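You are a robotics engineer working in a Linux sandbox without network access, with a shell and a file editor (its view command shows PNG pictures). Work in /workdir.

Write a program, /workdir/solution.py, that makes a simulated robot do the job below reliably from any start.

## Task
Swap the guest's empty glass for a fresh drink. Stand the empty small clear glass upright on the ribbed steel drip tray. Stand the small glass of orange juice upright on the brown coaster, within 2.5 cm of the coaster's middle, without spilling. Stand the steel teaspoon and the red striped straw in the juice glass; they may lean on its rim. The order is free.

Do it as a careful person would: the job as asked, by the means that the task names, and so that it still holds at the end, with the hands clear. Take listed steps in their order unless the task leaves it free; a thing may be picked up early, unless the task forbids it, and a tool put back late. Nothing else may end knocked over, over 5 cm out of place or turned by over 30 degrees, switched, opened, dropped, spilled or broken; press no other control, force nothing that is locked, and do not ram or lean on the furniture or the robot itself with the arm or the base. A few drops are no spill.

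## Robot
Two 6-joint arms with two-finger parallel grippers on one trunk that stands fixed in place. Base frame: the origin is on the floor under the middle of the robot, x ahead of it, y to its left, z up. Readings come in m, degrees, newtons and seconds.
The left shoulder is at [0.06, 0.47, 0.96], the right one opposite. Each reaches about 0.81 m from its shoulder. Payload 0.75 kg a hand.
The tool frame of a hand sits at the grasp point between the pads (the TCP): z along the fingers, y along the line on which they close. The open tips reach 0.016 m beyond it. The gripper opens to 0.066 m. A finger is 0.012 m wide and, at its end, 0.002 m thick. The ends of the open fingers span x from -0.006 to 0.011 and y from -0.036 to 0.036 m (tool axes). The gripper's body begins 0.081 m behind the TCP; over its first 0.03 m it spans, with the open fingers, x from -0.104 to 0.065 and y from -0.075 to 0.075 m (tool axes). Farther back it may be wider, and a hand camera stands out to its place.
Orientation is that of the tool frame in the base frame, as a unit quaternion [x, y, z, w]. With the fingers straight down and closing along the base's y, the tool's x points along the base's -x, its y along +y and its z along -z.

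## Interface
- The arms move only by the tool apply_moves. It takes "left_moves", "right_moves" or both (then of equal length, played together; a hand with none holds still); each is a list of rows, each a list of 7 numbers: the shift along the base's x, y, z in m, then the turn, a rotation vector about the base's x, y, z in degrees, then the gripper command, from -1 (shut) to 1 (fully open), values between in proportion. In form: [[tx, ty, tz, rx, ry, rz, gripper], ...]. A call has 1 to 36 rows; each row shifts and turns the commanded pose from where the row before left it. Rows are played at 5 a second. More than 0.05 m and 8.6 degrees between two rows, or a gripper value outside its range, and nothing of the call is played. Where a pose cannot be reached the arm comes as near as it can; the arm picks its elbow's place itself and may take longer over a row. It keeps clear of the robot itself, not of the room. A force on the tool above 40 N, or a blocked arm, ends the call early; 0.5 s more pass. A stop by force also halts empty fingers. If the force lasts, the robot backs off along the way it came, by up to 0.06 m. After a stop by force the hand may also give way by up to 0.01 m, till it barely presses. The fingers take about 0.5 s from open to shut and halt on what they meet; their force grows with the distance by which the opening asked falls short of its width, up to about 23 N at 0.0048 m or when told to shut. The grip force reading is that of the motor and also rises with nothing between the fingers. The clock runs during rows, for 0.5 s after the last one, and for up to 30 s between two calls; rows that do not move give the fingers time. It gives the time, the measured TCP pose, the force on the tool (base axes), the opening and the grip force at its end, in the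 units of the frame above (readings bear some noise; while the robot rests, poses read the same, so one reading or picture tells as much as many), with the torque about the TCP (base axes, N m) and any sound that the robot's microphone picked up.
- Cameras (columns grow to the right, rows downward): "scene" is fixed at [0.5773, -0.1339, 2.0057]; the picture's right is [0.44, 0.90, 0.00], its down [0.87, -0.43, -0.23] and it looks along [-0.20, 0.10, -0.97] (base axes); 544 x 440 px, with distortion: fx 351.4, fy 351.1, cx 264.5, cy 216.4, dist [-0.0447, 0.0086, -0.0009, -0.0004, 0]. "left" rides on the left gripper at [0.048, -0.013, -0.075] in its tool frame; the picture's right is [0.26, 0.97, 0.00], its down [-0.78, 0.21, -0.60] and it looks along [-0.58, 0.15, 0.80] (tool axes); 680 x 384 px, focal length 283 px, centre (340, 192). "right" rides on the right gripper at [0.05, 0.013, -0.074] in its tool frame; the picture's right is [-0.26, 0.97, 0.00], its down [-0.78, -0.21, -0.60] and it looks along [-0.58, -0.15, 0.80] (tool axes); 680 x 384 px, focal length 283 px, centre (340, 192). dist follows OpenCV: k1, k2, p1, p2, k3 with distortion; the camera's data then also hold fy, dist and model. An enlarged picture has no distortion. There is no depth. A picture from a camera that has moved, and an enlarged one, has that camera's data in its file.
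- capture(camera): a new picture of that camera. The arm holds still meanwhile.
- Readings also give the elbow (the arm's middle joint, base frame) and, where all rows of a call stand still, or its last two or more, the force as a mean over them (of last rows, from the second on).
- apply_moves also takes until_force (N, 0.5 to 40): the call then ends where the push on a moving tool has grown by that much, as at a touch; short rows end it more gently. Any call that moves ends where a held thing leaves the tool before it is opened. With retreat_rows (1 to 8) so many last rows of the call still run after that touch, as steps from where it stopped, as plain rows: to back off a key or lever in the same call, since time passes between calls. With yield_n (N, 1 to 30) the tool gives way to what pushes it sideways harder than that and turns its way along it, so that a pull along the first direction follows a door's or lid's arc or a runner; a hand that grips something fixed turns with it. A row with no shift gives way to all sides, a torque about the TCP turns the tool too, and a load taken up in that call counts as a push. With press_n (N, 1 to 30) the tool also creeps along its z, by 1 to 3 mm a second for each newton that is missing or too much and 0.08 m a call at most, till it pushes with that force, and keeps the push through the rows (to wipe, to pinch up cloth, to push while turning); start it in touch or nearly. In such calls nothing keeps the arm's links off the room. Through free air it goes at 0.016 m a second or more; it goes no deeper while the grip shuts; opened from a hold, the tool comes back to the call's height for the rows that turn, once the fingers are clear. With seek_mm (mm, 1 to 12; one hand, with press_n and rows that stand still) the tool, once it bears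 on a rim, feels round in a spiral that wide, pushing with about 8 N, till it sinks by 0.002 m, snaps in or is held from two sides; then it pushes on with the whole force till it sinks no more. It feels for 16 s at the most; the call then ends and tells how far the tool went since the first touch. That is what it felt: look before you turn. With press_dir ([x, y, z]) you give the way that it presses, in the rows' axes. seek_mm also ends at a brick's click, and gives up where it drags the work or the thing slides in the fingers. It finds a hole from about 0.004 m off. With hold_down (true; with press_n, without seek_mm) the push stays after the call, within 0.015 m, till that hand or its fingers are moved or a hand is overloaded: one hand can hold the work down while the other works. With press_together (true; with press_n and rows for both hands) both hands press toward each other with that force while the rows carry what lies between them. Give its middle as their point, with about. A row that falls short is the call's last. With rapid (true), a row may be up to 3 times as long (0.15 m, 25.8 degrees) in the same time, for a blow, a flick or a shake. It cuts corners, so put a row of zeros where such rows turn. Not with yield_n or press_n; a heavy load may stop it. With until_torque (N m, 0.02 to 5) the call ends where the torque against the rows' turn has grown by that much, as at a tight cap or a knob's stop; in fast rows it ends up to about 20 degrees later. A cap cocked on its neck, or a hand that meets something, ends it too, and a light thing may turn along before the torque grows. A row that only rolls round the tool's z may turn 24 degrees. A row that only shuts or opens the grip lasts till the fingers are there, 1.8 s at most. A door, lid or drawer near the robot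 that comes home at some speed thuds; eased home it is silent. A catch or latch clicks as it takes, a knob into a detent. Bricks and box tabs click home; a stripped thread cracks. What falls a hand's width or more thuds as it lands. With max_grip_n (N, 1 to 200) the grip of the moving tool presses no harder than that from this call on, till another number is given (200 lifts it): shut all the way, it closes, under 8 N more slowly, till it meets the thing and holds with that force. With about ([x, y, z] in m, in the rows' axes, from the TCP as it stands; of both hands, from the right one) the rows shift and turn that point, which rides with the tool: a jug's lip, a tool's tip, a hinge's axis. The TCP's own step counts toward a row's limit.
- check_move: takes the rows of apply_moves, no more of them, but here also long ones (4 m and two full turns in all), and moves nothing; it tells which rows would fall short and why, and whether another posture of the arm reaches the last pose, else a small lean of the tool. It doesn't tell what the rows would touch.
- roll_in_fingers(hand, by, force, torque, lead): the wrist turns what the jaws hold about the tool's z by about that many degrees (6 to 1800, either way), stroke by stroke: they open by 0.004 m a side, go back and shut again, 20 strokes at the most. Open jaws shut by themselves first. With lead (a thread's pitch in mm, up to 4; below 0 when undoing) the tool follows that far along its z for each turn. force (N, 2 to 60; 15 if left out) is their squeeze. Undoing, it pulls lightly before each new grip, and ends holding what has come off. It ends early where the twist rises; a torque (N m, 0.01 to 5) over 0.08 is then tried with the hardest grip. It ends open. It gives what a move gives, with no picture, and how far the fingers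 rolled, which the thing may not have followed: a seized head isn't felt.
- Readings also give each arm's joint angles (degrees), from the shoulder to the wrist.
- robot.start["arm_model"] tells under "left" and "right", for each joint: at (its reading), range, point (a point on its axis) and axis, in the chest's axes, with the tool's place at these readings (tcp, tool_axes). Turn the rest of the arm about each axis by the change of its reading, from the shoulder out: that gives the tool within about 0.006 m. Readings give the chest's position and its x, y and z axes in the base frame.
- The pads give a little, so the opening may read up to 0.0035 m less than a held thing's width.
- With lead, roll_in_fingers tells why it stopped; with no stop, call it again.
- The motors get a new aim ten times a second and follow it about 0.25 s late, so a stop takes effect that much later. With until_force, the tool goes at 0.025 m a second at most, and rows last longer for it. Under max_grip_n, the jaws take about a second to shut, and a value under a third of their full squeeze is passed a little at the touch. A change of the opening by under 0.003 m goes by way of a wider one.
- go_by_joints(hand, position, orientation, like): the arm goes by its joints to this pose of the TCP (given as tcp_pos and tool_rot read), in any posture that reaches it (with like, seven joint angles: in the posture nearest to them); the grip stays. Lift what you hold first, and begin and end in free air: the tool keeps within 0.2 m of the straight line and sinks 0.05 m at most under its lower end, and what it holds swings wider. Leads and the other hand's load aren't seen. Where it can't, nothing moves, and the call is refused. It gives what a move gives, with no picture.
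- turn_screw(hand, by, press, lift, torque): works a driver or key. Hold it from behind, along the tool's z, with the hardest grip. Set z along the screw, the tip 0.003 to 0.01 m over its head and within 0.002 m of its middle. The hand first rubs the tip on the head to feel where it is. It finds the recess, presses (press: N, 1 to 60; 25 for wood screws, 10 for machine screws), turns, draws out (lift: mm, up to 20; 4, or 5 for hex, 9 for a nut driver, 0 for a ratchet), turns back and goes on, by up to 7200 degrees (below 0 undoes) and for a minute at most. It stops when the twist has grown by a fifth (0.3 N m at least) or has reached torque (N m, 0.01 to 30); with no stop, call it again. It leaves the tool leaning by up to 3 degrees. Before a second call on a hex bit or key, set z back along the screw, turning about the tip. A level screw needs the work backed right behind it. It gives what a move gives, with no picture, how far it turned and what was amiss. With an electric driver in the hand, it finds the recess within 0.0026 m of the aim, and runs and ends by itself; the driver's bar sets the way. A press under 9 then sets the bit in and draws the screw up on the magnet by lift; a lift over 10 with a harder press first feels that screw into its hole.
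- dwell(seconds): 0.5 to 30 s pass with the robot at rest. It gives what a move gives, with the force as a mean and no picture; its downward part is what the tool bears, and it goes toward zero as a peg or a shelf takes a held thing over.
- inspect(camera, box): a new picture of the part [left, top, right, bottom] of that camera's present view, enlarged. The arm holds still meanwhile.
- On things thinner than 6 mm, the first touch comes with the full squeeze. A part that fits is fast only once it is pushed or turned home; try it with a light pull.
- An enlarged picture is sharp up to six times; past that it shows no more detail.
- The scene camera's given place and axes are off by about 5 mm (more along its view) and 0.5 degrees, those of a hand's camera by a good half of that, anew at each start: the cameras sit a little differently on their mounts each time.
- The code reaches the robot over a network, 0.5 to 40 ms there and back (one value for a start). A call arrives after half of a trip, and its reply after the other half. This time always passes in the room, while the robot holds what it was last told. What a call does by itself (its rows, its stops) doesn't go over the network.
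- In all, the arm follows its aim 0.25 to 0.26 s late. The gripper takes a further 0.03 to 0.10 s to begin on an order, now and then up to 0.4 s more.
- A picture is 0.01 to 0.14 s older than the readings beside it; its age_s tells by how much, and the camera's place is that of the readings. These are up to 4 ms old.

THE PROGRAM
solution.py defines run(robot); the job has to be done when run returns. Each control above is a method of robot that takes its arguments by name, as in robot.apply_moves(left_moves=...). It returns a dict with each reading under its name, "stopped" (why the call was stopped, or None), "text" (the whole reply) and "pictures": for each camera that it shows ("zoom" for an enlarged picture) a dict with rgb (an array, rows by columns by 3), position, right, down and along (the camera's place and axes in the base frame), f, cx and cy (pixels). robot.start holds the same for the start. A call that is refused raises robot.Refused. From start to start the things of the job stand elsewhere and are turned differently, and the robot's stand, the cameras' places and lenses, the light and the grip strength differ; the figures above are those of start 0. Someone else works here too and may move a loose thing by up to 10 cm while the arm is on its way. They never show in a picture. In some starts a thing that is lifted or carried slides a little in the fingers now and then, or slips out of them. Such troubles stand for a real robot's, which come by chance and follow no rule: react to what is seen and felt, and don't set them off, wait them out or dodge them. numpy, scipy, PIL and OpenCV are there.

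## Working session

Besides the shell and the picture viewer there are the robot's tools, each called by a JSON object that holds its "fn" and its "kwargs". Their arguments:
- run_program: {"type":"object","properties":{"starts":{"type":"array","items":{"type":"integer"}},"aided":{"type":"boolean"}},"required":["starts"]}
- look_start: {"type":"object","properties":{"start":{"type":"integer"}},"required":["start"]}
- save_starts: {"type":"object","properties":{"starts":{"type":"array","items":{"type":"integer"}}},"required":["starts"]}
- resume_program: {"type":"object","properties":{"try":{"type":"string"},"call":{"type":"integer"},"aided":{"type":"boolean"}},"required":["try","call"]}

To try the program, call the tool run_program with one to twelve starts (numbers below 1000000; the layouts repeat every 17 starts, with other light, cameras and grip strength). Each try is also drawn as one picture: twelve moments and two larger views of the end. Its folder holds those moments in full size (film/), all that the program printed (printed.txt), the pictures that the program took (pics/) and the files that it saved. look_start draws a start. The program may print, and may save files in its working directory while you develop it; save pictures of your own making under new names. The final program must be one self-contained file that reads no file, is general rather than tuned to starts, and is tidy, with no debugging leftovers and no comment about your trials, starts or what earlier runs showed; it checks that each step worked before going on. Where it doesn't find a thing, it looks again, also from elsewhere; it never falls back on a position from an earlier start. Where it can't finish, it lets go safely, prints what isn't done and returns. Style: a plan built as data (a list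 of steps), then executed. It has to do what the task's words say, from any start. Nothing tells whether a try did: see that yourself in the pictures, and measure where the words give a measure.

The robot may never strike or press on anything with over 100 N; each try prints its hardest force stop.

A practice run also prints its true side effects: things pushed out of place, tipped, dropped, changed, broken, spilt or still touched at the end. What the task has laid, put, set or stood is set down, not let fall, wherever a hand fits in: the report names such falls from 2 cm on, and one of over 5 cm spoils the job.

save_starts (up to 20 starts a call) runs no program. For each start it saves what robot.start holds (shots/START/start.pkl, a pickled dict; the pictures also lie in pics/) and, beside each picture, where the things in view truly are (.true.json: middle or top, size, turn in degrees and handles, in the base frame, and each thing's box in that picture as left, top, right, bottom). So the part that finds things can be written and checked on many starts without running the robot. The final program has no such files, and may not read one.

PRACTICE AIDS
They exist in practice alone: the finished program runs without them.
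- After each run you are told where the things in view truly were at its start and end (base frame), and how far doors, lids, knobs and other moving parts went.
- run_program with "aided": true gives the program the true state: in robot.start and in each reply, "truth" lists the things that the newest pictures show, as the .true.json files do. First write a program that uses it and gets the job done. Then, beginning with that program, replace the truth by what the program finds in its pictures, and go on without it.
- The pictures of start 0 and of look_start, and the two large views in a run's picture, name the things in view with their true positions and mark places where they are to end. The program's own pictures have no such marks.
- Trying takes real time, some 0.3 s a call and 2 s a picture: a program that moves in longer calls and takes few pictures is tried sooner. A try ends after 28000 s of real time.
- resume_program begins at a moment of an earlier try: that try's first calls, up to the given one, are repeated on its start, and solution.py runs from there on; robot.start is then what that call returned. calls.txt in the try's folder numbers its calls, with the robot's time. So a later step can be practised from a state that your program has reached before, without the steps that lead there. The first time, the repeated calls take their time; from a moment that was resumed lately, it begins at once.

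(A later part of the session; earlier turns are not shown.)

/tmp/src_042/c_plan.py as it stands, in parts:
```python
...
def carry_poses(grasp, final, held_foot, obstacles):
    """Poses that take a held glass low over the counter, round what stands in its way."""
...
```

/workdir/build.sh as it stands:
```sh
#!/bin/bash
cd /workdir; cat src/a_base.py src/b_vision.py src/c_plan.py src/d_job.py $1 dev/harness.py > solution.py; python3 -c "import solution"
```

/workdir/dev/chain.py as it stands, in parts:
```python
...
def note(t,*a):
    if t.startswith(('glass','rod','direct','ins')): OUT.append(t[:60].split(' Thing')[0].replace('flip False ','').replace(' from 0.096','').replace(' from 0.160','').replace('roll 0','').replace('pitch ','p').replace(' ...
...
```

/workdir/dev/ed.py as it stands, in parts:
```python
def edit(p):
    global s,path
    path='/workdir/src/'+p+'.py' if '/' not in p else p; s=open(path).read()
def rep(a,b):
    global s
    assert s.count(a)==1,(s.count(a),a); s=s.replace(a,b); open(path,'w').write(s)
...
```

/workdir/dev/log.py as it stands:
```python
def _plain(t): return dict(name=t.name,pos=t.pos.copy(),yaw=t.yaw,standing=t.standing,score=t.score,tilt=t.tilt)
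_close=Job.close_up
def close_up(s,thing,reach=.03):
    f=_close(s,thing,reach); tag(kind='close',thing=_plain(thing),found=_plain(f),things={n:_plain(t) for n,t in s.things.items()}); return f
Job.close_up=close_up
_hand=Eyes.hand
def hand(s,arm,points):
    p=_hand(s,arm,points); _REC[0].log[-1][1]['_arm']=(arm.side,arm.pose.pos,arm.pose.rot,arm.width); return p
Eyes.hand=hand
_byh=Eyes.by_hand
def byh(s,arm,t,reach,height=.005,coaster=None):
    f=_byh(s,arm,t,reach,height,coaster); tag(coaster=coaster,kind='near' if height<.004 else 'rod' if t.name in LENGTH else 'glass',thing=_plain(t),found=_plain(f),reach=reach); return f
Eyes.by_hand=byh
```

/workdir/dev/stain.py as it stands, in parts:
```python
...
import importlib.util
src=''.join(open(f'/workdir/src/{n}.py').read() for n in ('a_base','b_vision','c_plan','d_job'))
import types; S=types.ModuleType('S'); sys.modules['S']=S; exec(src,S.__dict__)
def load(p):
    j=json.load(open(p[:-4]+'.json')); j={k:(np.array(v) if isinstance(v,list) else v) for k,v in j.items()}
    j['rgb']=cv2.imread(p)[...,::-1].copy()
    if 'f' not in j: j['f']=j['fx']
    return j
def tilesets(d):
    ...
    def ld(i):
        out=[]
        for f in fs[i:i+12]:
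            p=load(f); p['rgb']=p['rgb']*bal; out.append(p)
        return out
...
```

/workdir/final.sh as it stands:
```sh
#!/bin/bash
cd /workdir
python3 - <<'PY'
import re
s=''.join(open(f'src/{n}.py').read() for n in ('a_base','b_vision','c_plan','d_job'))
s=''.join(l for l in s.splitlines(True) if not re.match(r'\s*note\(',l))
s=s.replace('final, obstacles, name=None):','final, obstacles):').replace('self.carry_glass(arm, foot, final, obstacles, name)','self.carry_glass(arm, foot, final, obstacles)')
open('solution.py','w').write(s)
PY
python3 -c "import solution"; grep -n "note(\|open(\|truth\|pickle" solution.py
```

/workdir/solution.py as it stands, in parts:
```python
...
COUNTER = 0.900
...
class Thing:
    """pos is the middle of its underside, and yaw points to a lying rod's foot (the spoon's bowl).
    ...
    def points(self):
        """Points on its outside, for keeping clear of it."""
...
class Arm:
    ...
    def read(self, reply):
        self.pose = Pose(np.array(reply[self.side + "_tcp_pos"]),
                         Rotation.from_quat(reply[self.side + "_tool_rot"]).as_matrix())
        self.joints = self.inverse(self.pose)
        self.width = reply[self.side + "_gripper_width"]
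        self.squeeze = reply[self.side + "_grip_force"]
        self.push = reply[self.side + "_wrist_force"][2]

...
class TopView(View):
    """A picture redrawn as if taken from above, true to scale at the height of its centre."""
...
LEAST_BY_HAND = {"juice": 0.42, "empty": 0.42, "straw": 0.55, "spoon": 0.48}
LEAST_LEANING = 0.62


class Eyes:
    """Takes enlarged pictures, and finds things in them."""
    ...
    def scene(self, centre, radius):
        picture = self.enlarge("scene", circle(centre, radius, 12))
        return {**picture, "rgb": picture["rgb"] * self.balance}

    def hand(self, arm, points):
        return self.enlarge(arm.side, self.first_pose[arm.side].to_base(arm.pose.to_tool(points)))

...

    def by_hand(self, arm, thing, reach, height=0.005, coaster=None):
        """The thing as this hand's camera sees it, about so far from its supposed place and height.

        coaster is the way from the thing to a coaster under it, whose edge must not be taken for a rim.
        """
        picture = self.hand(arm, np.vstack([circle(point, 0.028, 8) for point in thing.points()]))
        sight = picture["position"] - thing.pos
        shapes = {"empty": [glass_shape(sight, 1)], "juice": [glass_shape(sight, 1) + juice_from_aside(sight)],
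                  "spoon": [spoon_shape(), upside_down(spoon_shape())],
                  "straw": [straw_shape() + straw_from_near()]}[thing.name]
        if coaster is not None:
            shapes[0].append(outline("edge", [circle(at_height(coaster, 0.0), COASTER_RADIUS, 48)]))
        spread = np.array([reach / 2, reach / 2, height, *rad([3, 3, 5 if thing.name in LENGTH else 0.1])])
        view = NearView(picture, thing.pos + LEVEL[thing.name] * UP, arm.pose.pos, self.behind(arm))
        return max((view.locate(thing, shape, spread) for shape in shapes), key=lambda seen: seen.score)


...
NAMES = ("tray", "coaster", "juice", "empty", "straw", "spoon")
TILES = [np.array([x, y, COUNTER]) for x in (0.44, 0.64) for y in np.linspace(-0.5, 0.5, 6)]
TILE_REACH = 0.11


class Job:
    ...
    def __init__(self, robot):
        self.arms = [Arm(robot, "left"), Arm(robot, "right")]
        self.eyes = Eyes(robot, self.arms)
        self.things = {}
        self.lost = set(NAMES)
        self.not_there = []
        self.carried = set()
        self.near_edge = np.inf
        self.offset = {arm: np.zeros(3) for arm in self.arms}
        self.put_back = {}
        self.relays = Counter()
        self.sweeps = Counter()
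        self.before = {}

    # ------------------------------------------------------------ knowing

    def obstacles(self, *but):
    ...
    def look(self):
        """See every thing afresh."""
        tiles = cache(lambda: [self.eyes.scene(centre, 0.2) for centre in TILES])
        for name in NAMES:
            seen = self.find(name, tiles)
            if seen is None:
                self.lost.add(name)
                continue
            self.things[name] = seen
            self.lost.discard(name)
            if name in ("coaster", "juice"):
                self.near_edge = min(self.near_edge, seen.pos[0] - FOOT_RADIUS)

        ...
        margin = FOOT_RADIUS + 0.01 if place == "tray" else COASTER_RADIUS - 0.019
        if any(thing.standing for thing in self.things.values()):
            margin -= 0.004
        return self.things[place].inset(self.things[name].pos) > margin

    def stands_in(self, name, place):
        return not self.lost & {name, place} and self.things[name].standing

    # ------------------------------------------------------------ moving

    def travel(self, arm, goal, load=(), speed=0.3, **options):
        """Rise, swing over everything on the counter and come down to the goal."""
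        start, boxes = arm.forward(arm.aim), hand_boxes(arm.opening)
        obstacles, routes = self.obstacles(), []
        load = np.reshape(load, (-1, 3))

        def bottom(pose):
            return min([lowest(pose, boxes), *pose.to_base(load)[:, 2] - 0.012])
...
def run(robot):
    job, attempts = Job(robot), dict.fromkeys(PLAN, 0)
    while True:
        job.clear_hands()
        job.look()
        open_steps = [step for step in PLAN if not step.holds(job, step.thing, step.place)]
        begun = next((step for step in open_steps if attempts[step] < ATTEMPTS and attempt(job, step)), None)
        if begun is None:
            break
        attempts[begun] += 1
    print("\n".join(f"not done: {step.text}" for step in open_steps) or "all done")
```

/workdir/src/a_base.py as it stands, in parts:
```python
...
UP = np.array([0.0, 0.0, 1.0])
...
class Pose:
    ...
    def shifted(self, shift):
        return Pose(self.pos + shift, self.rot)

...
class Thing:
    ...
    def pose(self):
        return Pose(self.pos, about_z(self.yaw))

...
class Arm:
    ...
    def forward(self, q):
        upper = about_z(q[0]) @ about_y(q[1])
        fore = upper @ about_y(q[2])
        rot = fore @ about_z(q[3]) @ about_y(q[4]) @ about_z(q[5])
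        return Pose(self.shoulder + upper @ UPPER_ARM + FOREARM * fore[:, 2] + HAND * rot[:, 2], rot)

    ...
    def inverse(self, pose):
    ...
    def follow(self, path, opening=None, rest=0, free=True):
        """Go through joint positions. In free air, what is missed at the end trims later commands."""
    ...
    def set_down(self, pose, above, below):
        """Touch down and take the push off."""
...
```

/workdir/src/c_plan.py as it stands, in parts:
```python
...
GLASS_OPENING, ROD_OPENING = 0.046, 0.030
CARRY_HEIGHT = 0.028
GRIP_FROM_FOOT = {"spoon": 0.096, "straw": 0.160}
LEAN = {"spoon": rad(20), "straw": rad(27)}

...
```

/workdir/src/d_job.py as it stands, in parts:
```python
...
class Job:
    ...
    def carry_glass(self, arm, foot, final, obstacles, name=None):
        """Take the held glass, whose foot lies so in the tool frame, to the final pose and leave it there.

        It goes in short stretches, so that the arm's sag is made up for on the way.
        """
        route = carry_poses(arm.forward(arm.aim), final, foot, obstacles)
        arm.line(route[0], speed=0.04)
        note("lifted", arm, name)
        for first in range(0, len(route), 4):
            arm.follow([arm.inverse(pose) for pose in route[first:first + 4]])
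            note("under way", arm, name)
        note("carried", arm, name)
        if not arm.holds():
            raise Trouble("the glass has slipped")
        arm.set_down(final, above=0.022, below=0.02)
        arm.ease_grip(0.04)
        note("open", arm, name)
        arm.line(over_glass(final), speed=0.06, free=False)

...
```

View /workdir/pics/stain.png

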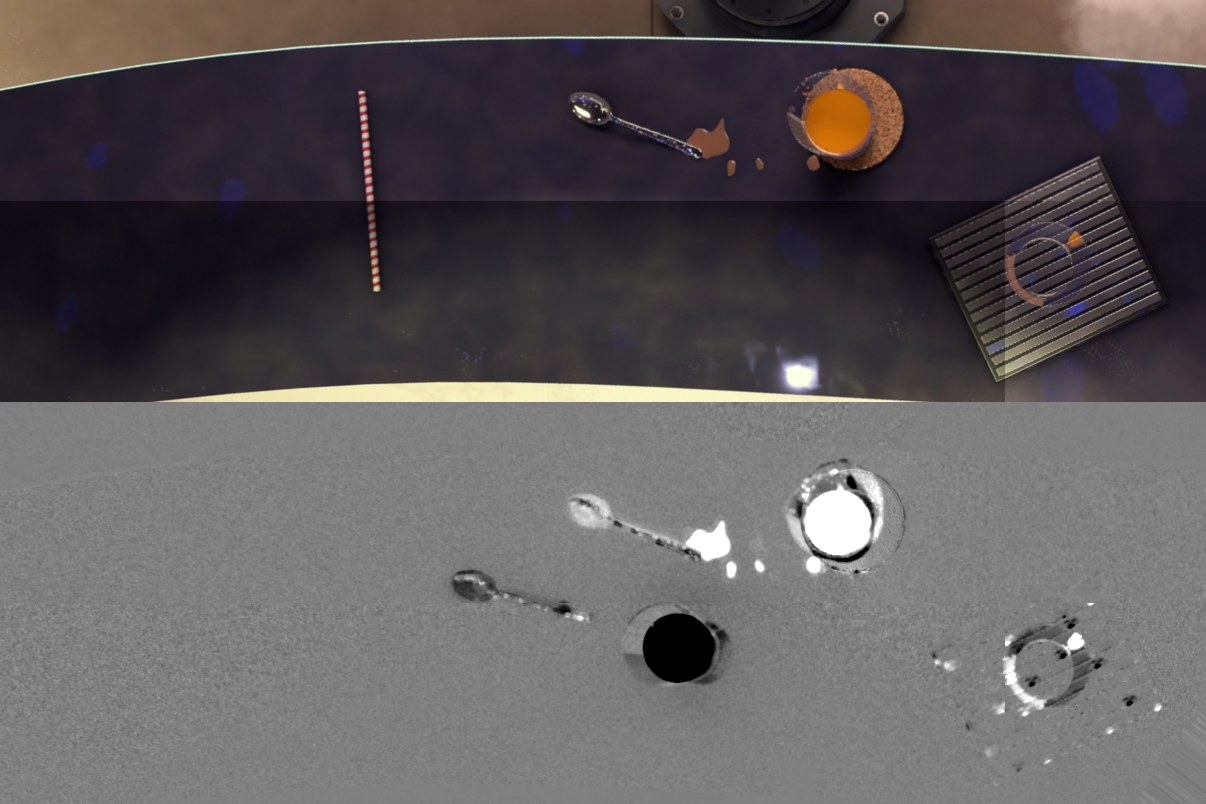

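```bash
cd /workdir; cat dev/ed.py; cat > /tmp/e.py <<'EOF'
exec(open('/workdir/dev/ed.py').read())
edit('b_vision')
rep('''LEAST_LEANING = 0.62
''','''LEAST_LEANING = 0.62
TILES = [np.array([x, y, COUNTER]) for x in (0.44, 0.64) for y in np.linspace(-0.5, 0.5, 6)]
TILE_REACH = 0.11
''')
rep('''    def hand(self, arm, points):
''','''    def counter(self):
        return [self.scene(centre, 0.2) for centre in TILES]

    def hand(self, arm, points):
''')
rep('''    def by_hand(self, arm, thing''','''    def wetted(self, before, hidden):
        """The area of the counter that has turned brown, as under a film of juice, since the earlier pictures."""
        cell, cells = 0.001, 0
        for centre, *pictures in zip(TILES, before, self.counter()):
            earlier, now = (TopView(picture, centre, 0.1, cell, hidden).layers["cork"] for picture in pictures)
            cells += int(cv2.morphologyEx(np.uint8(now - earlier > 0.6), cv2.MORPH_OPEN, np.ones((7, 7))).sum())
        return cells * cell ** 2

    def by_hand(self, arm, thing''')
edit('d_job')
rep('''TILES = [np.array([x, y, COUNTER]) for x in (0.44, 0.64) for y in np.linspace(-0.5, 0.5, 6)]
TILE_REACH = 0.11
''','''FEW_DROPS = 0.0004
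''')
rep('''        self.before = {}

''','''        self.before = {}
        self.dry_counter = None

''')
rep('''        tiles = cache(lambda: [self.eyes.scene(centre, 0.2) for centre in TILES])
''','''        tiles = cache(self.eyes.counter)
        self.dry_counter = self.dry_counter or tiles()
''')
rep('''    # ------------------------------------------------------------ moving
''','''    def spilt(self):
        area = self.eyes.wetted(self.dry_counter, [thing.points() for thing in self.things.values()])
        note(f"wetted {area * 1e4:.1f}")
        return area > FEW_DROPS

    # ------------------------------------------------------------ moving
''')
rep('''    print("\\n".join(f"not done: {step.text}" for step in open_steps) or "all done")''','''    undone = [step.text for step in open_steps]
    if job.spilt():
        undone.append("serve the juice without spilling")
    print("\\n".join(f"not done: {text}" for text in undone) or "all done")''')
EOF
python3 /tmp/e.py; ./final.sh; diff solution.py /tmp/solution_042.py
cat > dev/stain2.py <<'EOF'
import pickle,re
exec(open('/workdir/dev/stain.py').read().split("if __name__")[0])
for run in sys.argv[1:]:
  for d in sorted(glob.glob(f'/workdir/runs/{run}_start*')):
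    try: st,ld,fs=tilesets(d)
    except Exception as e: print(d,e); continue
    if len(st)<2: continue
    L=pickle.load(open(d+'/log.pkl','rb')); first=ld(0); out=[]
    zi=[i for i,(n,k,r) in enumerate(L) if n=='inspect']
    for s in st[1:]:
        i=zi[s+11]; things=None; j=i
        while j+1<len(L) and L[j+1][0]=='inspect': j+=1
        tags=[L[m][1]['_tag'] for m in range(i,j+1) if '_tag' in L[m][1] and L[m][1]['_tag'].get('kind')=='close']
        if not tags: continue
        things=[S.Thing(**t) for t in tags[-1]['things'].values()]
        E=S.Eyes.__new__(S.Eyes); now=ld(s); E.counter=lambda: now
        out.append(round(E.wetted(first,[t.points() for t in things])*1e4,1))
    print(d[14:],out)
EOF
python3 dev/stain2.py 043 041 031 030 024 018 017 016 015 2>&1 | tail -70
```

```text
def edit(p):
    global s,path
    path='/workdir/src/'+p+'.py' if '/' not in p else p; s=open(path).read()
def rep(a,b):
    global s
    assert s.count(a)==1,(s.count(a),a); s=s.replace(a,b); open(path,'w').write(s)
def between(a,b,new):
    global s
    i=s.index(a); j=s.index(b,i); s=s[:i]+new+s[j:]; open(path,'w').write(s)
680,681d679
< TILES = [np.array([x, y, COUNTER]) for x in (0.44, 0.64) for y in np.linspace(-0.5, 0.5, 6)]
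< TILE_REACH = 0.11
707,709d704
<     def counter(self):
<         return [self.scene(centre, 0.2) for centre in TILES]
< 
739,746d733
<     def wetted(self, before, hidden):
<         """The area of the counter that has turned brown, as under a film of juice, since the earlier pictures."""
<         cell, cells = 0.001, 0
<         for centre, *pictures in zip(TILES, before, self.counter()):
<             earlier, now = (TopView(picture, centre, 0.1, cell, hidden).layers["cork"] for picture in pictures)
<             cells += int(cv2.morphologyEx(np.uint8(now - earlier > 0.6), cv2.MORPH_OPEN, np.ones((7, 7))).sum())
<         return cells * cell ** 2
< 
1008c995,996
< FEW_DROPS = 0.0004
---
> TILES = [np.array([x, y, COUNTER]) for x in (0.44, 0.64) for y in np.linspace(-0.5, 0.5, 6)]
> TILE_REACH = 0.11
1027d1014
<         self.dry_counter = None
1099,1100c1086
<         tiles = cache(self.eyes.counter)
<         self.dry_counter = self.dry_counter or tiles()
---
>         tiles = cache(lambda: [self.eyes.scene(centre, 0.2) for centre in TILES])
1158,1161d1143
<     def spilt(self):
<         area = self.eyes.wetted(self.dry_counter, [thing.points() for thing in self.things.values()])
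<         return area > FEW_DROPS
< 
1396,1399c1378
<     undone = [step.text for step in open_steps]
<     if job.spilt():
<         undone.append("serve the juice without spilling")
<     print("\n".join(f"not done: {text}" for text in undone) or "all done")
---
>     print("\n".join(f"not done: {step.text}" for step in open_steps) or "all done")
043_start2017 [0.0, 0.0]
041_start1011 [0.0]
030_start1097 [527.2, 524.8, 524.2]
024_start1065 [0.0]
018_start146 [0.0, 0.0, 0.0, 0.0, 0.0, 0.0, 0.0]
018_start149 [0.0]
018_start151 [0.0]
016_start101 []
016_start102 []
016_start105 []
016_start106 []
016_start108 []
016_start109 []
016_start110 []
016_start111 []
015_start108 [81.7, 72.6, 65.3]
015_start117 [0.0]
```

```bash
cd /workdir; python3 dev/stain.py 030_start1097 015_start108; python3 -c "
import cv2; a=cv2.imread('/workdir/pics/stain.png'); cv2.imwrite('/workdir/pics/stain.png',cv2.resize(a,None,fx=.7,fy=.7,interpolation=cv2.INTER_AREA))"; cat runs/030_start1097/printed.txt runs/015_start108/printed.txt | cut -c1-200
```

```text
/workdir/runs/030_start1097 [0, 35, 60, 85]
/workdir/runs/015_start108 [0, 32, 60, 88]
stand the juice on the coaster: the left arm stopped: stopped in row 1 (left hand): the held thing left the tool; the commanded pose is now the measured one
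stand the juice on the coaster: the hand cameras do not show the juice
stand the juice on the coaster: the hand cameras do not show the juice
stand the juice on the coaster: the juice is nowhere to be seen
stand the teaspoon in the juice: the juice is nowhere to be seen
stand the straw in the juice: the juice is nowhere to be seen
not done: stand the juice on the coaster
not done: stand the teaspoon in the juice
not done: stand the straw in the juice
stand the juice on the coaster: the left arm stopped: stopped in row 2 (left hand): the held thing left the tool; the commanded pose is now the measured one
stand the juice on the coaster: the hand cameras do not show the juice
stand the juice on the coaster: the hand cameras do not show the juice
stand the juice on the coaster: the juice is nowhere to be seen
stand the teaspoon in the juice: the juice is nowhere to be seen
stand the straw in the juice: the juice is nowhere to be seen
not done: stand the juice on the coaster
not done: stand the teaspoon in the juice
not done: stand the straw in the juice
```

View /workdir/pics/stain.png

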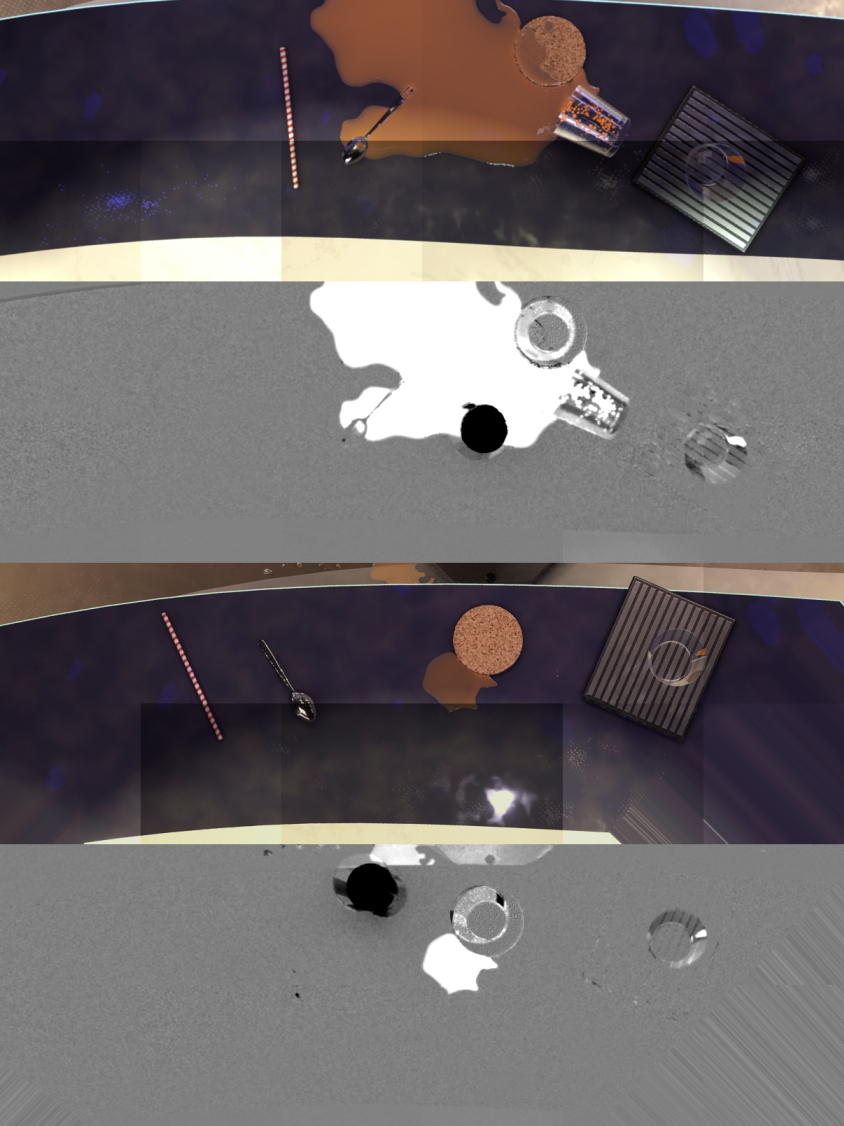

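```bash
cd /workdir; grep -n "glass juice" -A12 runs/030_start1097/notes.txt | cut -c1-230 | head -14; echo; grep -n "glass juice" -A10 runs/015_start108/notes.txt | cut -c1-230 | head -12; diff runs/030_start1097/solution.py runs/024_start1097/solution.py | head -70
```

```text
26:[70 98s c35] glass juice left side 1 tilt 28 cost 0.9
27-[72 105s c37] hand Thing('juice', pos=([0.542, 0.098, 0.891]), yaw=(6.966e-05), score=0.725, tilt=((0.026), (0.054), 0.0)) tcp [0.514, 0.114, 1.022] miss [-1, 0, -7] w 65.9 | true [0.54, 0.093, 0.943] yaw -54.0 tilt 0 z [0.9, 0
28-[75 112s c37] before shut tcp [0.554, 0.132, 0.961] miss [0, 1, 0] w 46.3 | true [0.54, 0.093, 0.943] yaw -54.0 tilt 0 z [0.9, 0.985]
29-[82 119s c37] TROUBLE the left arm stopped: stopped in row 1 (left hand): the held thing left the tool; the commanded pose is now the measured one | true [0.538, 0.098, 0.944] yaw -62.0 tilt 3 z [0.898, 0.99]
30-[85 125s c37] look Thing('tray', pos=([0.571, 0.423, 0.9  ]), yaw=(-0.575), score=1.356, tilt=(0.0, 0.0, 0.0)) | true [0.574, 0.415, 0.905] yaw 147.0 tilt 0 z [0.9, 0.911]
31-[86 125s c37] look Thing('coaster', pos=([0.412, 0.183, 0.9  ]), yaw=(0.0), score=1.447, tilt=(0.0, 0.0, 0.0)) | true [0.41, 0.178, 0.903] yaw -90.0 tilt 0 z [0.9, 0.906]
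32-[100 125s c38] look None | true [0.509, 0.24, 0.934] yaw -20.0 tilt 84 z [0.876, 0.992]
33-[101 125s c39] look Thing('empty', pos=([0.574, 0.403, 0.911]), yaw=(0.0), score=2.577, tilt=(0.0, 0.0, 0.0)) | true [0.567, 0.397, 0.954] yaw -64.0 tilt 0 z [0.911, 0.996]
34-[102 125s c39] look Thing('straw', pos=([ 0.504, -0.187,  0.9  ]), yaw=(0.087), score=1.407, tilt=(0.0, 0.0, 0.0)) | true [0.504, -0.187, 0.903] yaw 6.0 tilt 0 z [0.9, 0.906]
35-[103 125s c39] look Thing('spoon', pos=([ 0.518, -0.061,  0.9  ]), yaw=(-0.750), score=1.348, tilt=(0.0, 0.0, 0.0)) | true [0.514, -0.061, 0.907] yaw -42.0 tilt 0 z [0.9, 0.914]
36-[117 151s c40] sweep Thing('juice', pos=([0.467 , 0.114, 0.9       ]), yaw=(0.0), score=0.557, tilt=(0.0, 0.0, 0.0)) | true [0.509, 0.24, 0.934] yaw -20.0 tilt 84 z [0.876, 0.992]
37-[117 151s c40] TROUBLE the hand cameras do not show the juice | true [0.509, 0.24, 0.934] yaw -20.0 tilt 84 z [0.876, 0.992]
38-[118 151s c40] look Thing('tray', pos=([0.571, 0.423, 0.9  ]), yaw=(-0.575), score=1.353, tilt=(0.0, 0.0, 0.0)) | true [0.574, 0.415, 0.905] yaw 147.0 tilt 0 z [0.9, 0.911]

26:[53 75s c41] glass juice left side 1 tilt 36 cost 1.4
27-[55 83s c43] hand Thing('juice', pos=([ 0.422, -0.056,  0.903]), yaw=(-0.000), score=0.698, tilt=((0.036), (0.039), 0.0)) tcp [0.385, -0.006, 1.021] miss [-2, 1, -9] w 65.7 | true [0.416, -0.064, 0.943] yaw -106.0 tilt 0 z [0.9
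28-[58 90s c43] before shut tcp [0.449, -0.03, 0.982] miss [1, 1, 1] w 45.7 | true [0.416, -0.064, 0.943] yaw -106.0 tilt 0 z [0.9, 0.985]
29-[59 92s c43] shut tcp [0.449, -0.03, 0.982] miss [1, 1, 1] w 4.0 | true [0.423, -0.063, 0.945] yaw -98.0 tilt 5 z [0.898, 0.992]
30-[60 93s c43] lifted tcp [0.451, -0.024, 1.001] miss [0, -1, -13] w 4.0 | true [0.424, -0.056, 0.964] yaw -98.0 tilt 5 z [0.917, 1.012]
31-[61 95s c43] under way tcp [0.462, 0.014, 1.013] miss [0, 0, -2] w 4.0 | true [0.436, -0.018, 0.976] yaw -99.0 tilt 5 z [0.929, 1.023]
32-[62 96s c43] under way tcp [0.482, 0.078, 1.017] miss [1, -1, 3] w 4.0 | true [0.455, 0.047, 0.981] yaw -103.0 tilt 5 z [0.934, 1.029]
33-[63 97s c43] under way tcp [0.495, 0.122, 1.018] miss [1, -1, 3] w 10.3 | true [0.489, 0.108, 0.957] yaw -95.0 tilt 28 z [0.894, 1.02]
34-[63 97s c43] carried tcp [0.495, 0.122, 1.018] miss [1, -1, 3] w 10.3 | true [0.489, 0.108, 0.957] yaw -95.0 tilt 28 z [0.894, 1.02]
35-[65 99s c43] TROUBLE the left arm stopped: stopped in row 2 (left hand): the held thing left the tool; the commanded pose is now the measured one | true [0.04, -0.567, 0.039] yaw 23.0 tilt 89 z [-0.016, 0.093]
36-[68 105s c44] look Thing('tray', pos=([0.483, 0.345, 0.9  ]), yaw=(1.169), score=1.316, tilt=(0.0, 0.0, 0.0)) | true [0.487, 0.337, 0.905] yaw -114.0 tilt 0 z [0.9, 0.911]
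40d39
< NARROW_OPENINGS = 0.0033 * np.arange(1, 9)
334,339d332
<     def ease_grip(self, opening):
<         """Shut or open in small steps while the fingers are near each other, so that what is between gets no jolt."""
<         for step in NARROW_OPENINGS if opening > self.opening else NARROW_OPENINGS[::-1]:
<             self.follow([], opening=step, rest=1)
<         self.grip(opening)
< 
355,356c348,349
<     def set_down(self, pose, above, below):
<         """Touch down and take the push off."""
---
>     def set_down(self, pose, above, below, opening):
>         """Touch down, take the push off and let go."""
364c357
< 
---
>         self.grip(opening)
512c505
<     A guess is six numbers: a shift along the thing's own axes, a tilt of the view about the TCP, and the thing's yaw.
---
>     A guess is six numbers: a shift along the thing's own axes, a tilt of the view about the TCP, and a yaw of the thing.
592,593c585
<     handle = [*mirrored(side[3:]), *mirrored(side[:3]), end, *mirrored(beyond)]
<     return [outline("edge", handle, [1, 1, 2, 2, 2, -2, -2]),
---
>     return [outline("edge", [*mirrored(side[3:]), *mirrored(side[:3]), end, *mirrored(beyond)], [1, 1, 2, 2, 2, -2, -2]),
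661,662c653
<     return [patch("new", lower, np.vstack(mirrored(lower + aside))),
<             patch("new", shaft, np.vstack(mirrored(shaft + aside))),
---
>     return [patch("new", lower, np.vstack(mirrored(lower + aside))), patch("new", shaft, np.vstack(mirrored(shaft + aside))),
666,667c657
< SHAPES = {"juice": juice_shape, "coaster": coaster_shape, "tray": tray_shape,
<           "spoon": spoon_shape, "straw": straw_shape}
---
> SHAPES = {"juice": juice_shape, "coaster": coaster_shape, "tray": tray_shape, "spoon": spoon_shape, "straw": straw_shape}
744,745d733
< 
< 
812,813c800,801
<         options = [GlassMove(first[way][0] + second[way][0], *way, first[way][1], second[way][1], end) for way in first]
<         return min(options, key=lambda option: option.cost)
---
>         return min((GlassMove(first[way][0] + second[way][0], *way, first[way][1], second[way][1], end) for way in first),
>                    key=lambda option: option.cost)
879,880c867
<         eye, sight = pose.to_base(HAND_CAMERA), pose.rot @ about_y(rad(-11)) @ UP
<         way = heading(angle_of(pose.rot[:, 0]))
---
>         eye, sight, way = pose.to_base(HAND_CAMERA), pose.rot @ about_y(rad(-11)) @ UP, heading(angle_of(pose.rot[:, 0]))
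985,986d971
< 
< 
1228c1213
<         arm.ease_grip(0.0)
---
>         arm.grip(0.0)
1257,1258c1242
<         arm.set_down(final, above=0.022, below=0.02)
<         arm.ease_grip(0.04)
---
>         arm.set_down(final, above=0.022, below=0.02, opening=0.04)
1301,1302c1285
<         arm.set_down(pose, above=0.015, below=0.016)
<         arm.grip(ROD_OPENING)
---
>         arm.set_down(pose, above=0.015, below=0.016, opening=ROD_OPENING)
```

```bash
cd /workdir; python3 - <<'EOF'
import pickle,numpy as np
rows=pickle.load(open('/tmp/tilts.pkl','rb'))
out=[]
for r in rows:
    s=r['s']
    if r['d'][:3]<'016' or len(s)<4: continue
    dz=[a[1][2]-a[3][2] for a in s]; drop=(max(dz)-dz[0])*1e3
    dw=max(abs(a[2]-s[0][2]) for a in s)
    out.append((drop,dw,min(a[5] for a in s[2:])-.9,s[-1][5]-.9,r['d'],r['what'][0],r['what'][3]))
print(len(out))
for o in sorted(out,reverse=True):
    if o[0]>9 or o[1]>1.2: print('drop %.0f dw %.1f minfoot %.0f last %.0f'%(o[0],o[1],o[2]*1e3,o[3]*1e3),*o[4:])
print(np.percentile([o[1] for o in out if o[0]<5],[50,90,99,100]))
print('foot at end of carry',np.percentile([o[3]*1e3 for o in out if o[5]=='juice'],[0,5,25,50,75,100]))
EOF
```

```text
133
drop 44 dw 7.5 minfoot 0 last 0 043_start2017 juice 36
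drop 29 dw 3.4 minfoot 5 last 5 024_start1097 juice 28
drop 26 dw 3.2 minfoot 9 last 9 024_start146 juice 36
drop 22 dw 4.0 minfoot 7 last 9 030_start127 juice 20
drop 21 dw 1.6 minfoot 10 last 11 024_start1037 juice 28
drop 20 dw 1.5 minfoot 16 last 17 017_start127 empty 28
drop 14 dw 6.0 minfoot 21 last 21 017_start131 juice 10
drop 13 dw 3.3 minfoot 25 last 28 031_start1001 empty 36
drop 11 dw 1.2 minfoot 25 last 25 030_start1097 empty 10
drop 11 dw 0.9 minfoot 18 last 20 024_start1038 juice 44
drop 8 dw 2.4 minfoot 20 last 20 018_start147 juice 36
drop 8 dw 2.3 minfoot 27 last 27 024_start1093 empty 36
drop 7 dw 1.2 minfoot 25 last 28 041_start1015 juice 44
drop 6 dw 2.4 minfoot 26 last 26 041_start131 juice 36
drop 5 dw 3.2 minfoot 25 last 36 030_start108 empty 10
drop 4 dw 2.2 minfoot 26 last 34 017_start131 juice 44
drop 3 dw 1.2 minfoot 28 last 31 030_start108 juice 36
drop 2 dw 1.2 minfoot 30 last 30 030_start127 empty 20
drop 1 dw 1.3 minfoot 27 last 32 017_start130 juice 36
drop 0 dw 1.3 minfoot 32 last 40 024_start1031 juice 36
[0.05 0.57 1.3  2.2 ]
foot at end of carry [ 0.   9.8 28.  32.  34.  41. ]
```

```bash
cd /workdir; cat > /tmp/e.py <<'EOF'
exec(open('/workdir/dev/ed.py').read())
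edit('d_job')
rep('''        It goes in short stretches, so that the arm's sag is made up for on the way.
        """
        route = carry_poses(arm.forward(arm.aim), final, foot, obstacles)
''','''        It goes in short stretches, so that the arm's sag is made up for on the way. Where the fingers'
        opening changes, the glass has slid down in them, and the hand goes on higher to keep its foot clear.
        """
        route, width, rise = carry_poses(arm.forward(arm.aim), final, foot, obstacles), arm.width, 0.0
''')
rep('''            arm.follow([arm.inverse(pose) for pose in route[first:first + 4]])
''','''            arm.follow([arm.inverse(pose.shifted(rise * UP)) for pose in route[first:first + 4]])
            if abs(arm.width - width) > SIGN_OF_SLIDE:
                rise = RISE_AFTER_SLIDE
''')
rep('''        arm.set_down(final, above=0.022, below=0.02)
''','''        arm.set_down(final, above=0.022 + rise, below=0.02)
''')
edit('c_plan')
rep('''CARRY_HEIGHT = 0.028
''','''CARRY_HEIGHT = 0.028
SIGN_OF_SLIDE, RISE_AFTER_SLIDE = 0.0014, 0.012
''')
EOF
python3 /tmp/e.py; (cat dev/log.py; echo "SIGN_OF_SLIDE=-1") > /tmp/force.py; ./build.sh /tmp/force.py
```

```text
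(no output)
```

{"fn": "run_program", "kwargs": {"starts": [2024,2025,2026,2027], "aided": true}}

```text
start 2024: the program ran to its end; ended at 319 s after 254 calls; force stops 0; side effects: none; picture: runs/049_start2024/film.png
truly, at the start (base frame, m): small glass middle [0.46, 0.144, 0.949], turned -90.0 degrees; steel drip tray middle [0.614, 0.279, 0.905], turned -174.0 degrees; small glass middle [0.435, -0.067, 0.943], turned -152.0 degrees; coaster middle [0.46, 0.144, 0.903], turned -90.0 degrees; teaspoon middle [0.596, -0.103, 0.907], turned -151.0 degrees; small glass top [0.435, -0.067, 0.908], turned -152.0 degrees; paper straw middle [0.529, -0.282, 0.903], turned -118.0 degrees
truly, at the end (base frame, m): small glass middle [0.614, 0.278, 0.954], turned -47.0 degrees; steel drip tray middle [0.614, 0.279, 0.905], turned -174.0 degrees; small glass middle [0.459, 0.144, 0.949], turned -160.0 degrees; coaster middle [0.461, 0.143, 0.903], turned -90.0 degrees; teaspoon middle [0.465, 0.126, 0.972], turned 80.0 degrees; small glass top [0.459, 0.144, 0.914], turned -160.0 degrees; paper straw middle [0.453, 0.11, 0.996], turned -87.0 degrees
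stand the teaspoon in the juice: the spoon has moved
all done

start 2025: the program ran to its end; ended at 300 s after 248 calls; force stops 0; side effects: none; picture: runs/049_start2025/film.png
truly, at the start (base frame, m): small glass middle [0.46, 0.256, 0.949], turned -90.0 degrees; steel drip tray middle [0.552, 0.464, 0.905], turned 44.0 degrees; small glass middle [0.516, 0.079, 0.943], turned -47.0 degrees; coaster middle [0.46, 0.256, 0.903], turned -90.0 degrees; teaspoon middle [0.5, -0.014, 0.907], turned 0.0 degrees; small glass top [0.516, 0.079, 0.908], turned -47.0 degrees; paper straw middle [0.552, -0.2, 0.903], turned 51.0 degrees
truly, at the end (base frame, m): small glass middle [0.54, 0.453, 0.954], turned -70.0 degrees; steel drip tray middle [0.552, 0.464, 0.905], turned 44.0 degrees; small glass middle [0.467, 0.242, 0.949], turned -25.0 degrees; coaster middle [0.461, 0.256, 0.903], turned -90.0 degrees; teaspoon middle [0.471, 0.226, 0.971], turned 117.0 degrees; small glass top [0.467, 0.243, 0.914], turned -25.0 degrees; paper straw middle [0.444, 0.234, 1.001], turned -158.0 degrees
all done

start 2026: the program ran to its end; ended at 373 s after 310 calls; force stops 0; side effects: none; picture: runs/049_start2026/film.png
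truly, at the start (base frame, m): small glass middle [0.41, 0.264, 0.949], turned -90.0 degrees; steel drip tray middle [0.449, 0.495, 0.905], turned 136.0 degrees; small glass middle [0.395, 0.162, 0.943], turned -106.0 degrees; coaster middle [0.41, 0.264, 0.903], turned -90.0 degrees; teaspoon middle [0.472, -0.003, 0.907], turned 37.0 degrees; small glass top [0.395, 0.162, 0.908], turned -106.0 degrees; paper straw middle [0.495, -0.137, 0.903], turned -5.0 degrees
truly, at the end (base frame, m): small glass middle [0.463, 0.489, 0.954], turned -44.0 degrees; steel drip tray middle [0.449, 0.495, 0.905], turned 136.0 degrees; small glass middle [0.413, 0.257, 0.949], turned -82.0 degrees; coaster middle [0.41, 0.264, 0.903], turned -90.0 degrees; teaspoon middle [0.418, 0.24, 0.972], turned 92.0 degrees; small glass top [0.413, 0.257, 0.914], turned -82.0 degrees; paper straw middle [0.443, 0.255, 0.999], turned 170.0 degrees
stand the teaspoon in the juice: the fingers missed the spoon
all done

start 2027: the program ran to its end; ended at 310 s after 238 calls; force stops 0; side effects: none; picture: runs/049_start2027/film.png
truly, at the start (base frame, m): small glass middle [0.46, 0.156, 0.949], turned -90.0 degrees; steel drip tray middle [0.525, 0.368, 0.905], turned 153.0 degrees; small glass middle [0.418, -0.017, 0.943], turned -60.0 degrees; coaster middle [0.46, 0.156, 0.903], turned -90.0 degrees; teaspoon middle [0.544, -0.14, 0.907], turned 137.0 degrees; small glass top [0.418, -0.017, 0.908], turned -60.0 degrees; paper straw middle [0.557, -0.302, 0.903], turned -44.0 degrees
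truly, at the end (base frame, m): small glass middle [0.546, 0.386, 0.954], turned -70.0 degrees; steel drip tray middle [0.525, 0.368, 0.905], turned 152.0 degrees; small glass middle [0.468, 0.164, 0.949], turned -49.0 degrees; coaster middle [0.461, 0.156, 0.903], turned -90.0 degrees; teaspoon middle [0.463, 0.145, 0.972], turned 102.0 degrees; small glass top [0.468, 0.164, 0.914], turned -49.0 degrees; paper straw middle [0.451, 0.142, 0.999], turned 48.0 degrees
all done
```

```bash
cd /workdir; grep -h wetted runs/049_*/notes.txt; python3 dev/carry.py 049; grep -h -E "\] (open|carried|before shut|shut|hand Thing\('(juice|empty))" runs/049_start2027/notes.txt runs/049_start2025/notes.txt | cut -c1-250 | head -40
```

```text
[254 318s c72] wetted 0.0
[248 298s c62] wetted 0.0
[310 372s c100] wetted 0.0
[238 308s c62] wetted 0.0
049_start2024 empty left 1 20 grip z 0.972 (foot 0.906) | lifted +28 miss -6 foot 30 t3 | carried +45 miss -1 foot 49 t4 | ends on 11  reach 0.49,0.17->0.62,0.31
049_start2024 juice left 1 36 grip z 0.971 (foot 0.900) | lifted +19 miss -15 foot 18 t2 | carried +47 miss 2 foot 45 t2 | ends on 6  reach 0.46,-0.03->0.49,0.17
049_start2025 empty left -1 10 grip z 0.976 (foot 0.906) | lifted +29 miss -4 foot 34 t1 | carried +45 miss 0 foot 50 t0 | ends on 11  reach 0.45,0.22->0.54,0.41
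049_start2025 juice left 1 28 grip z 0.975 (foot 0.900) | lifted +23 miss -10 foot 21 t6 | carried +49 miss 3 foot 46 t7 | ends on 6  reach 0.54,0.10->0.48,0.28
049_start2026 empty left 1 10 grip z 0.971 (foot 0.906) | lifted +31 miss -4 foot 36 t1 | carried +45 miss -1 foot 51 t1 | ends on 11  reach 0.43,0.29->0.46,0.52
049_start2026 juice left 1 10 grip z 0.966 (foot 0.900) | lifted +28 miss -7 foot 27 t3 | carried +48 miss 1 foot 46 t3 | ends on 6  reach 0.42,0.18->0.43,0.29
049_start2027 empty left 1 10 grip z 0.973 (foot 0.906) | lifted +28 miss -5 foot 33 t1 | carried +47 miss 1 foot 52 t1 | ends on 11  reach 0.48,0.18->0.53,0.41
049_start2027 juice left 1 28 grip z 0.969 (foot 0.900) | lifted +22 miss -11 foot 17 t4 | carried +46 miss 0 foot 40 t4 | ends on 6  reach 0.44,0.01->0.48,0.19
[27 37s c24] hand Thing('empty', pos=([0.460, 0.158, 0.904]), yaw=(0.000), score=0.583, tilt=((-0.049), (0.001), 0.0)) tcp [0.464, 0.16, 1.028] miss [0, 0, -9] w 65.9 | true [0.46, 0.156, 0.949] yaw -90.0 tilt 0 z [0.906, 0.991]
[29 39s c25] hand Thing('empty', pos=([0.459, 0.157, 0.905]), yaw=(0.000), score=0.531, tilt=((-0.021), (0.017), 0.0)) tcp [0.456, 0.161, 1.031] miss [1, 0, -5] w 65.9 | true [0.46, 0.156, 0.949] yaw -90.0 tilt 0 z [0.906, 0.991]
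[32 44s c25] before shut tcp [0.481, 0.184, 0.973] miss [-1, 0, 0] w 45.9 | true [0.46, 0.156, 0.949] yaw -90.0 tilt 0 z [0.906, 0.991]
[40 53s c25] shut tcp [0.482, 0.183, 0.972] miss [0, -2, -1] w 3.1 | true [0.459, 0.159, 0.949] yaw -95.0 tilt 1 z [0.905, 0.993]
[46 61s c25] carried tcp [0.529, 0.407, 1.02] miss [0, 0, 1] w 3.0 | true [0.519, 0.374, 0.996] yaw -69.0 tilt 1 z [0.952, 1.04]
[66 78s c25] open tcp [0.528, 0.405, 0.978] miss [-1, -1, 1] w 39.9 | true [0.518, 0.373, 0.954] yaw -70.0 tilt 0 z [0.911, 0.996]
[76 90s c28] hand Thing('juice', pos=([ 0.418, -0.014,  0.899]), yaw=(-2.602e-05), score=0.807, tilt=((-0.022), (0.032), 0.0)) tcp [0.401, 0.002, 1.02] miss [1, -2, -10] w 65.6 | true [0.418, -0.017, 0.943] yaw -60.0 tilt 0 z [0.9, 0.985]
[79 96s c28] before shut tcp [0.438, 0.014, 0.969] miss [0, 0, 0] w 45.6 | true [0.418, -0.017, 0.943] yaw -60.0 tilt 0 z [0.9, 0.985]
[89 111s c28] shut tcp [0.438, 0.011, 0.969] miss [0, -3, 1] w 5.3 | true [0.417, -0.012, 0.944] yaw -65.0 tilt 3 z [0.898, 0.99]
[94 118s c28] carried tcp [0.483, 0.187, 1.015] miss [0, 0, 0] w 4.4 | true [0.461, 0.163, 0.987] yaw -67.0 tilt 4 z [0.94, 1.033]
[114 136s c28] open tcp [0.482, 0.19, 0.978] miss [-1, 0, 1] w 39.9 | true [0.468, 0.164, 0.949] yaw -49.0 tilt 0 z [0.906, 0.991]
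[139 172s c39] shut tcp [0.541, -0.142, 0.915] miss [0, -1, 0] w 5.4 | true [0.543, -0.142, 0.907] yaw 137.0 tilt 3 z [0.899, 0.915]
[162 204s c42] hand Thing('juice', pos=([0.470, 0.161, 0.906]), yaw=(0.000), score=0.865, tilt=((-0.050), (0.043), 0.0)) tcp [0.482, 0.145, 1.108] miss [2, 0, -5] w 66.1 | true [0.468, 0.164, 0.949] yaw -49.0 tilt 0 z [0.906, 0.991]
[173 226s c47] shut tcp [0.42, -0.038, 0.922] miss [-1, 0, 0] w 6.6 | true [0.432, -0.069, 0.907] yaw -71.0 tilt 7 z [0.898, 0.916]
[192 258s c52] hand Thing('juice', pos=([0.473, 0.164, 0.911]), yaw=(-0.001), score=0.771, tilt=((0.002), (-0.022), 0.0)) tcp [0.409, 0.11, 1.146] miss [3, 3, -11] w 65.8 | true [0.468, 0.164, 0.949] yaw -49.0 tilt 0 z [0.906, 0.991]
[194 261s c54] hand Thing('juice', pos=([0.474, 0.164, 0.909]), yaw=(-0.000), score=0.796, tilt=((0.005), (-0.021), 0.0)) tcp [0.42, 0.104, 1.16] miss [0, 1, -4] w 65.8 | true [0.468, 0.164, 0.949] yaw -49.0 tilt 0 z [0.906, 0.991]
[208 283s c60] shut tcp [0.509, -0.253, 0.918] miss [0, 0, 0] w 4.7 | true [0.558, -0.302, 0.903] yaw -45.0 tilt 6 z [0.9, 0.907]
[25 35s c23] hand Thing('empty', pos=([0.462, 0.252, 0.908]), yaw=(-0.000), score=0.613, tilt=((-0.017), (-0.046), 0.0)) tcp [0.458, 0.258, 1.03] miss [-1, -1, -7] w 66.0 | true [0.46, 0.256, 0.949] yaw -90.0 tilt 0 z [0.906, 0.991]
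[28 41s c23] before shut tcp [0.446, 0.222, 0.976] miss [0, 1, 0] w 46.0 | true [0.46, 0.256, 0.949] yaw -90.0 tilt 0 z [0.906, 0.991]
[36 50s c23] shut tcp [0.448, 0.222, 0.976] miss [2, 1, 0] w 3.8 | true [0.464, 0.26, 0.949] yaw -93.0 tilt 0 z [0.906, 0.992]
[42 57s c23] carried tcp [0.54, 0.414, 1.021] miss [0, 0, 0] w 3.5 | true [0.539, 0.451, 0.993] yaw -70.0 tilt 0 z [0.95, 1.035]
[64 77s c24] open tcp [0.54, 0.417, 0.982] miss [0, 1, 2] w 40.5 | true [0.54, 0.453, 0.954] yaw -70.0 tilt 0 z [0.911, 0.996]
[74 90s c26] hand Thing('juice', pos=([0.515, 0.072, 0.905]), yaw=(-0.000), score=0.810, tilt=((-0.000), (-0.024), 0.0)) tcp [0.504, 0.091, 1.02] miss [3, 1, -10] w 66.0 | true [0.516, 0.079, 0.943] yaw -47.0 tilt 0 z [0.9, 0.985]
[77 96s c26] before shut tcp [0.538, 0.098, 0.975] miss [0, 0, 0] w 46.3 | true [0.516, 0.079, 0.943] yaw -47.0 tilt 0 z [0.9, 0.985]
[87 110s c26] shut tcp [0.539, 0.097, 0.974] miss [0, -1, 0] w 3.9 | true [0.518, 0.075, 0.945] yaw -42.0 tilt 6 z [0.897, 0.993]
[92 117s c27] carried tcp [0.478, 0.28, 1.024] miss [0, 0, 3] w 3.5 | true [0.462, 0.249, 0.995] yaw -29.0 tilt 7 z [0.946, 1.044]
[114 136s c27] open tcp [0.48, 0.277, 0.981] miss [1, -1, 2] w 40.4 | true [0.467, 0.242, 0.949] yaw -25.0 tilt 0 z [0.906, 0.991]
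[125 147s c30] hand Thing('juice', pos=([0.467, 0.243, 0.911]), yaw=(0.000), score=0.940, tilt=((-0.010), (-0.040), 0.0)) tcp [0.478, 0.209, 1.108] miss [0, -3, -5] w 66.2 | true [0.467, 0.242, 0.949] yaw -25.0 tilt 0 z [0.906, 0.991]
[127 150s c31] hand Thing('juice', pos=([0.468, 0.242, 0.907]), yaw=(0.000), score=0.852, tilt=((0.008), (-0.032), 0.0)) tcp [0.483, 0.219, 1.116] miss [0, -2, -2] w 66.2 | true [0.467, 0.242, 0.949] yaw -25.0 tilt 0 z [0.906, 0.991]
[141 173s c38] shut tcp [0.46, -0.022, 0.924] miss [0, 0, 0] w 6.4 | true [0.5, -0.012, 0.907] yaw 1.0 tilt 3 z [0.899, 0.915]
[182 228s c49] shut tcp [0.563, -0.185, 0.917] miss [0, -1, 0] w 4.5 | true [0.552, -0.2, 0.903] yaw 49.0 tilt 2 z [0.9, 0.906]
[204 253s c53] hand Thing('juice', pos=([0.474, 0.244, 0.910]), yaw=(9.420e-05), score=0.863, tilt=((-0.004), (-0.003), 0.0)) tcp [0.398, 0.218, 1.16] miss [5, 0, -6] w 65.5 | true [0.467, 0.242, 0.949] yaw -25.0 tilt 0 z [0.906, 0.991]
[206 256s c55] hand Thing('juice', pos=([0.475, 0.243, 0.909]), yaw=(0.000), score=0.837, tilt=((-0.000), (0.000), 0.0)) tcp [0.41, 0.23, 1.17] miss [1, 0, -1] w 65.5 | true [0.467, 0.242, 0.949] yaw -25.0 tilt 0 z [0.906, 0.991]
[220 278s c60] shut tcp [0.437, -0.022, 0.921] miss [0, 0, 0] w 4.5 | true [0.44, -0.08, 0.903] yaw 91.0 tilt 22 z [0.899, 0.907]
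```

```bash
cd /workdir; python3 - <<'EOF'
import pickle,numpy as np
L=pickle.load(open('runs/049_start2027/log.pkl','rb'))
last=None
for i,(n,k,r) in enumerate(L):
    g=[t for t in r.get('truth',[]) if t['name']=='small glass' and 'centre' in t and t['centre'][1]>.3]
    if g and i>60:
        c=g[0]['centre']
        if last is None or np.linalg.norm(np.subtract(c,last))>.002:
            print(i,n,r.get('time'),c,g[0]['yaw'],g[0]['tilt'],r.get('left_tcp_pos'),r.get('right_tcp_pos'),[x for x in k if x[0]!='_']); last=c
EOF
grep -E "^\[(6[0-9]|7[0-6]) " runs/049_start2027/notes.txt | cut -c1-200 | grep -E "empty|glass"
```

```text
61 apply_moves 72.8 [0.518, 0.373, 0.954] -70.0 0 [0.5282, 0.4051, 0.9779] [0.2646, -0.6442, 1.1239] ['left_moves']
116 apply_moves 141.7 [0.546, 0.386, 0.954] -70.0 0 [0.2663, 0.6424, 1.1337] [0.2646, -0.6436, 1.1253] ['left_moves']
[72 83s c26] look Thing('empty', pos=([0.529, 0.376, 0.911]), yaw=(0.0), score=2.489, tilt=(0.0, 0.0, 0.0)) | true [0.518, 0.373, 0.954] yaw -70.0 tilt 0 z [0.911, 0.996]
[74 83s c26] glass juice left side 1 tilt 28 cost 0.9
```

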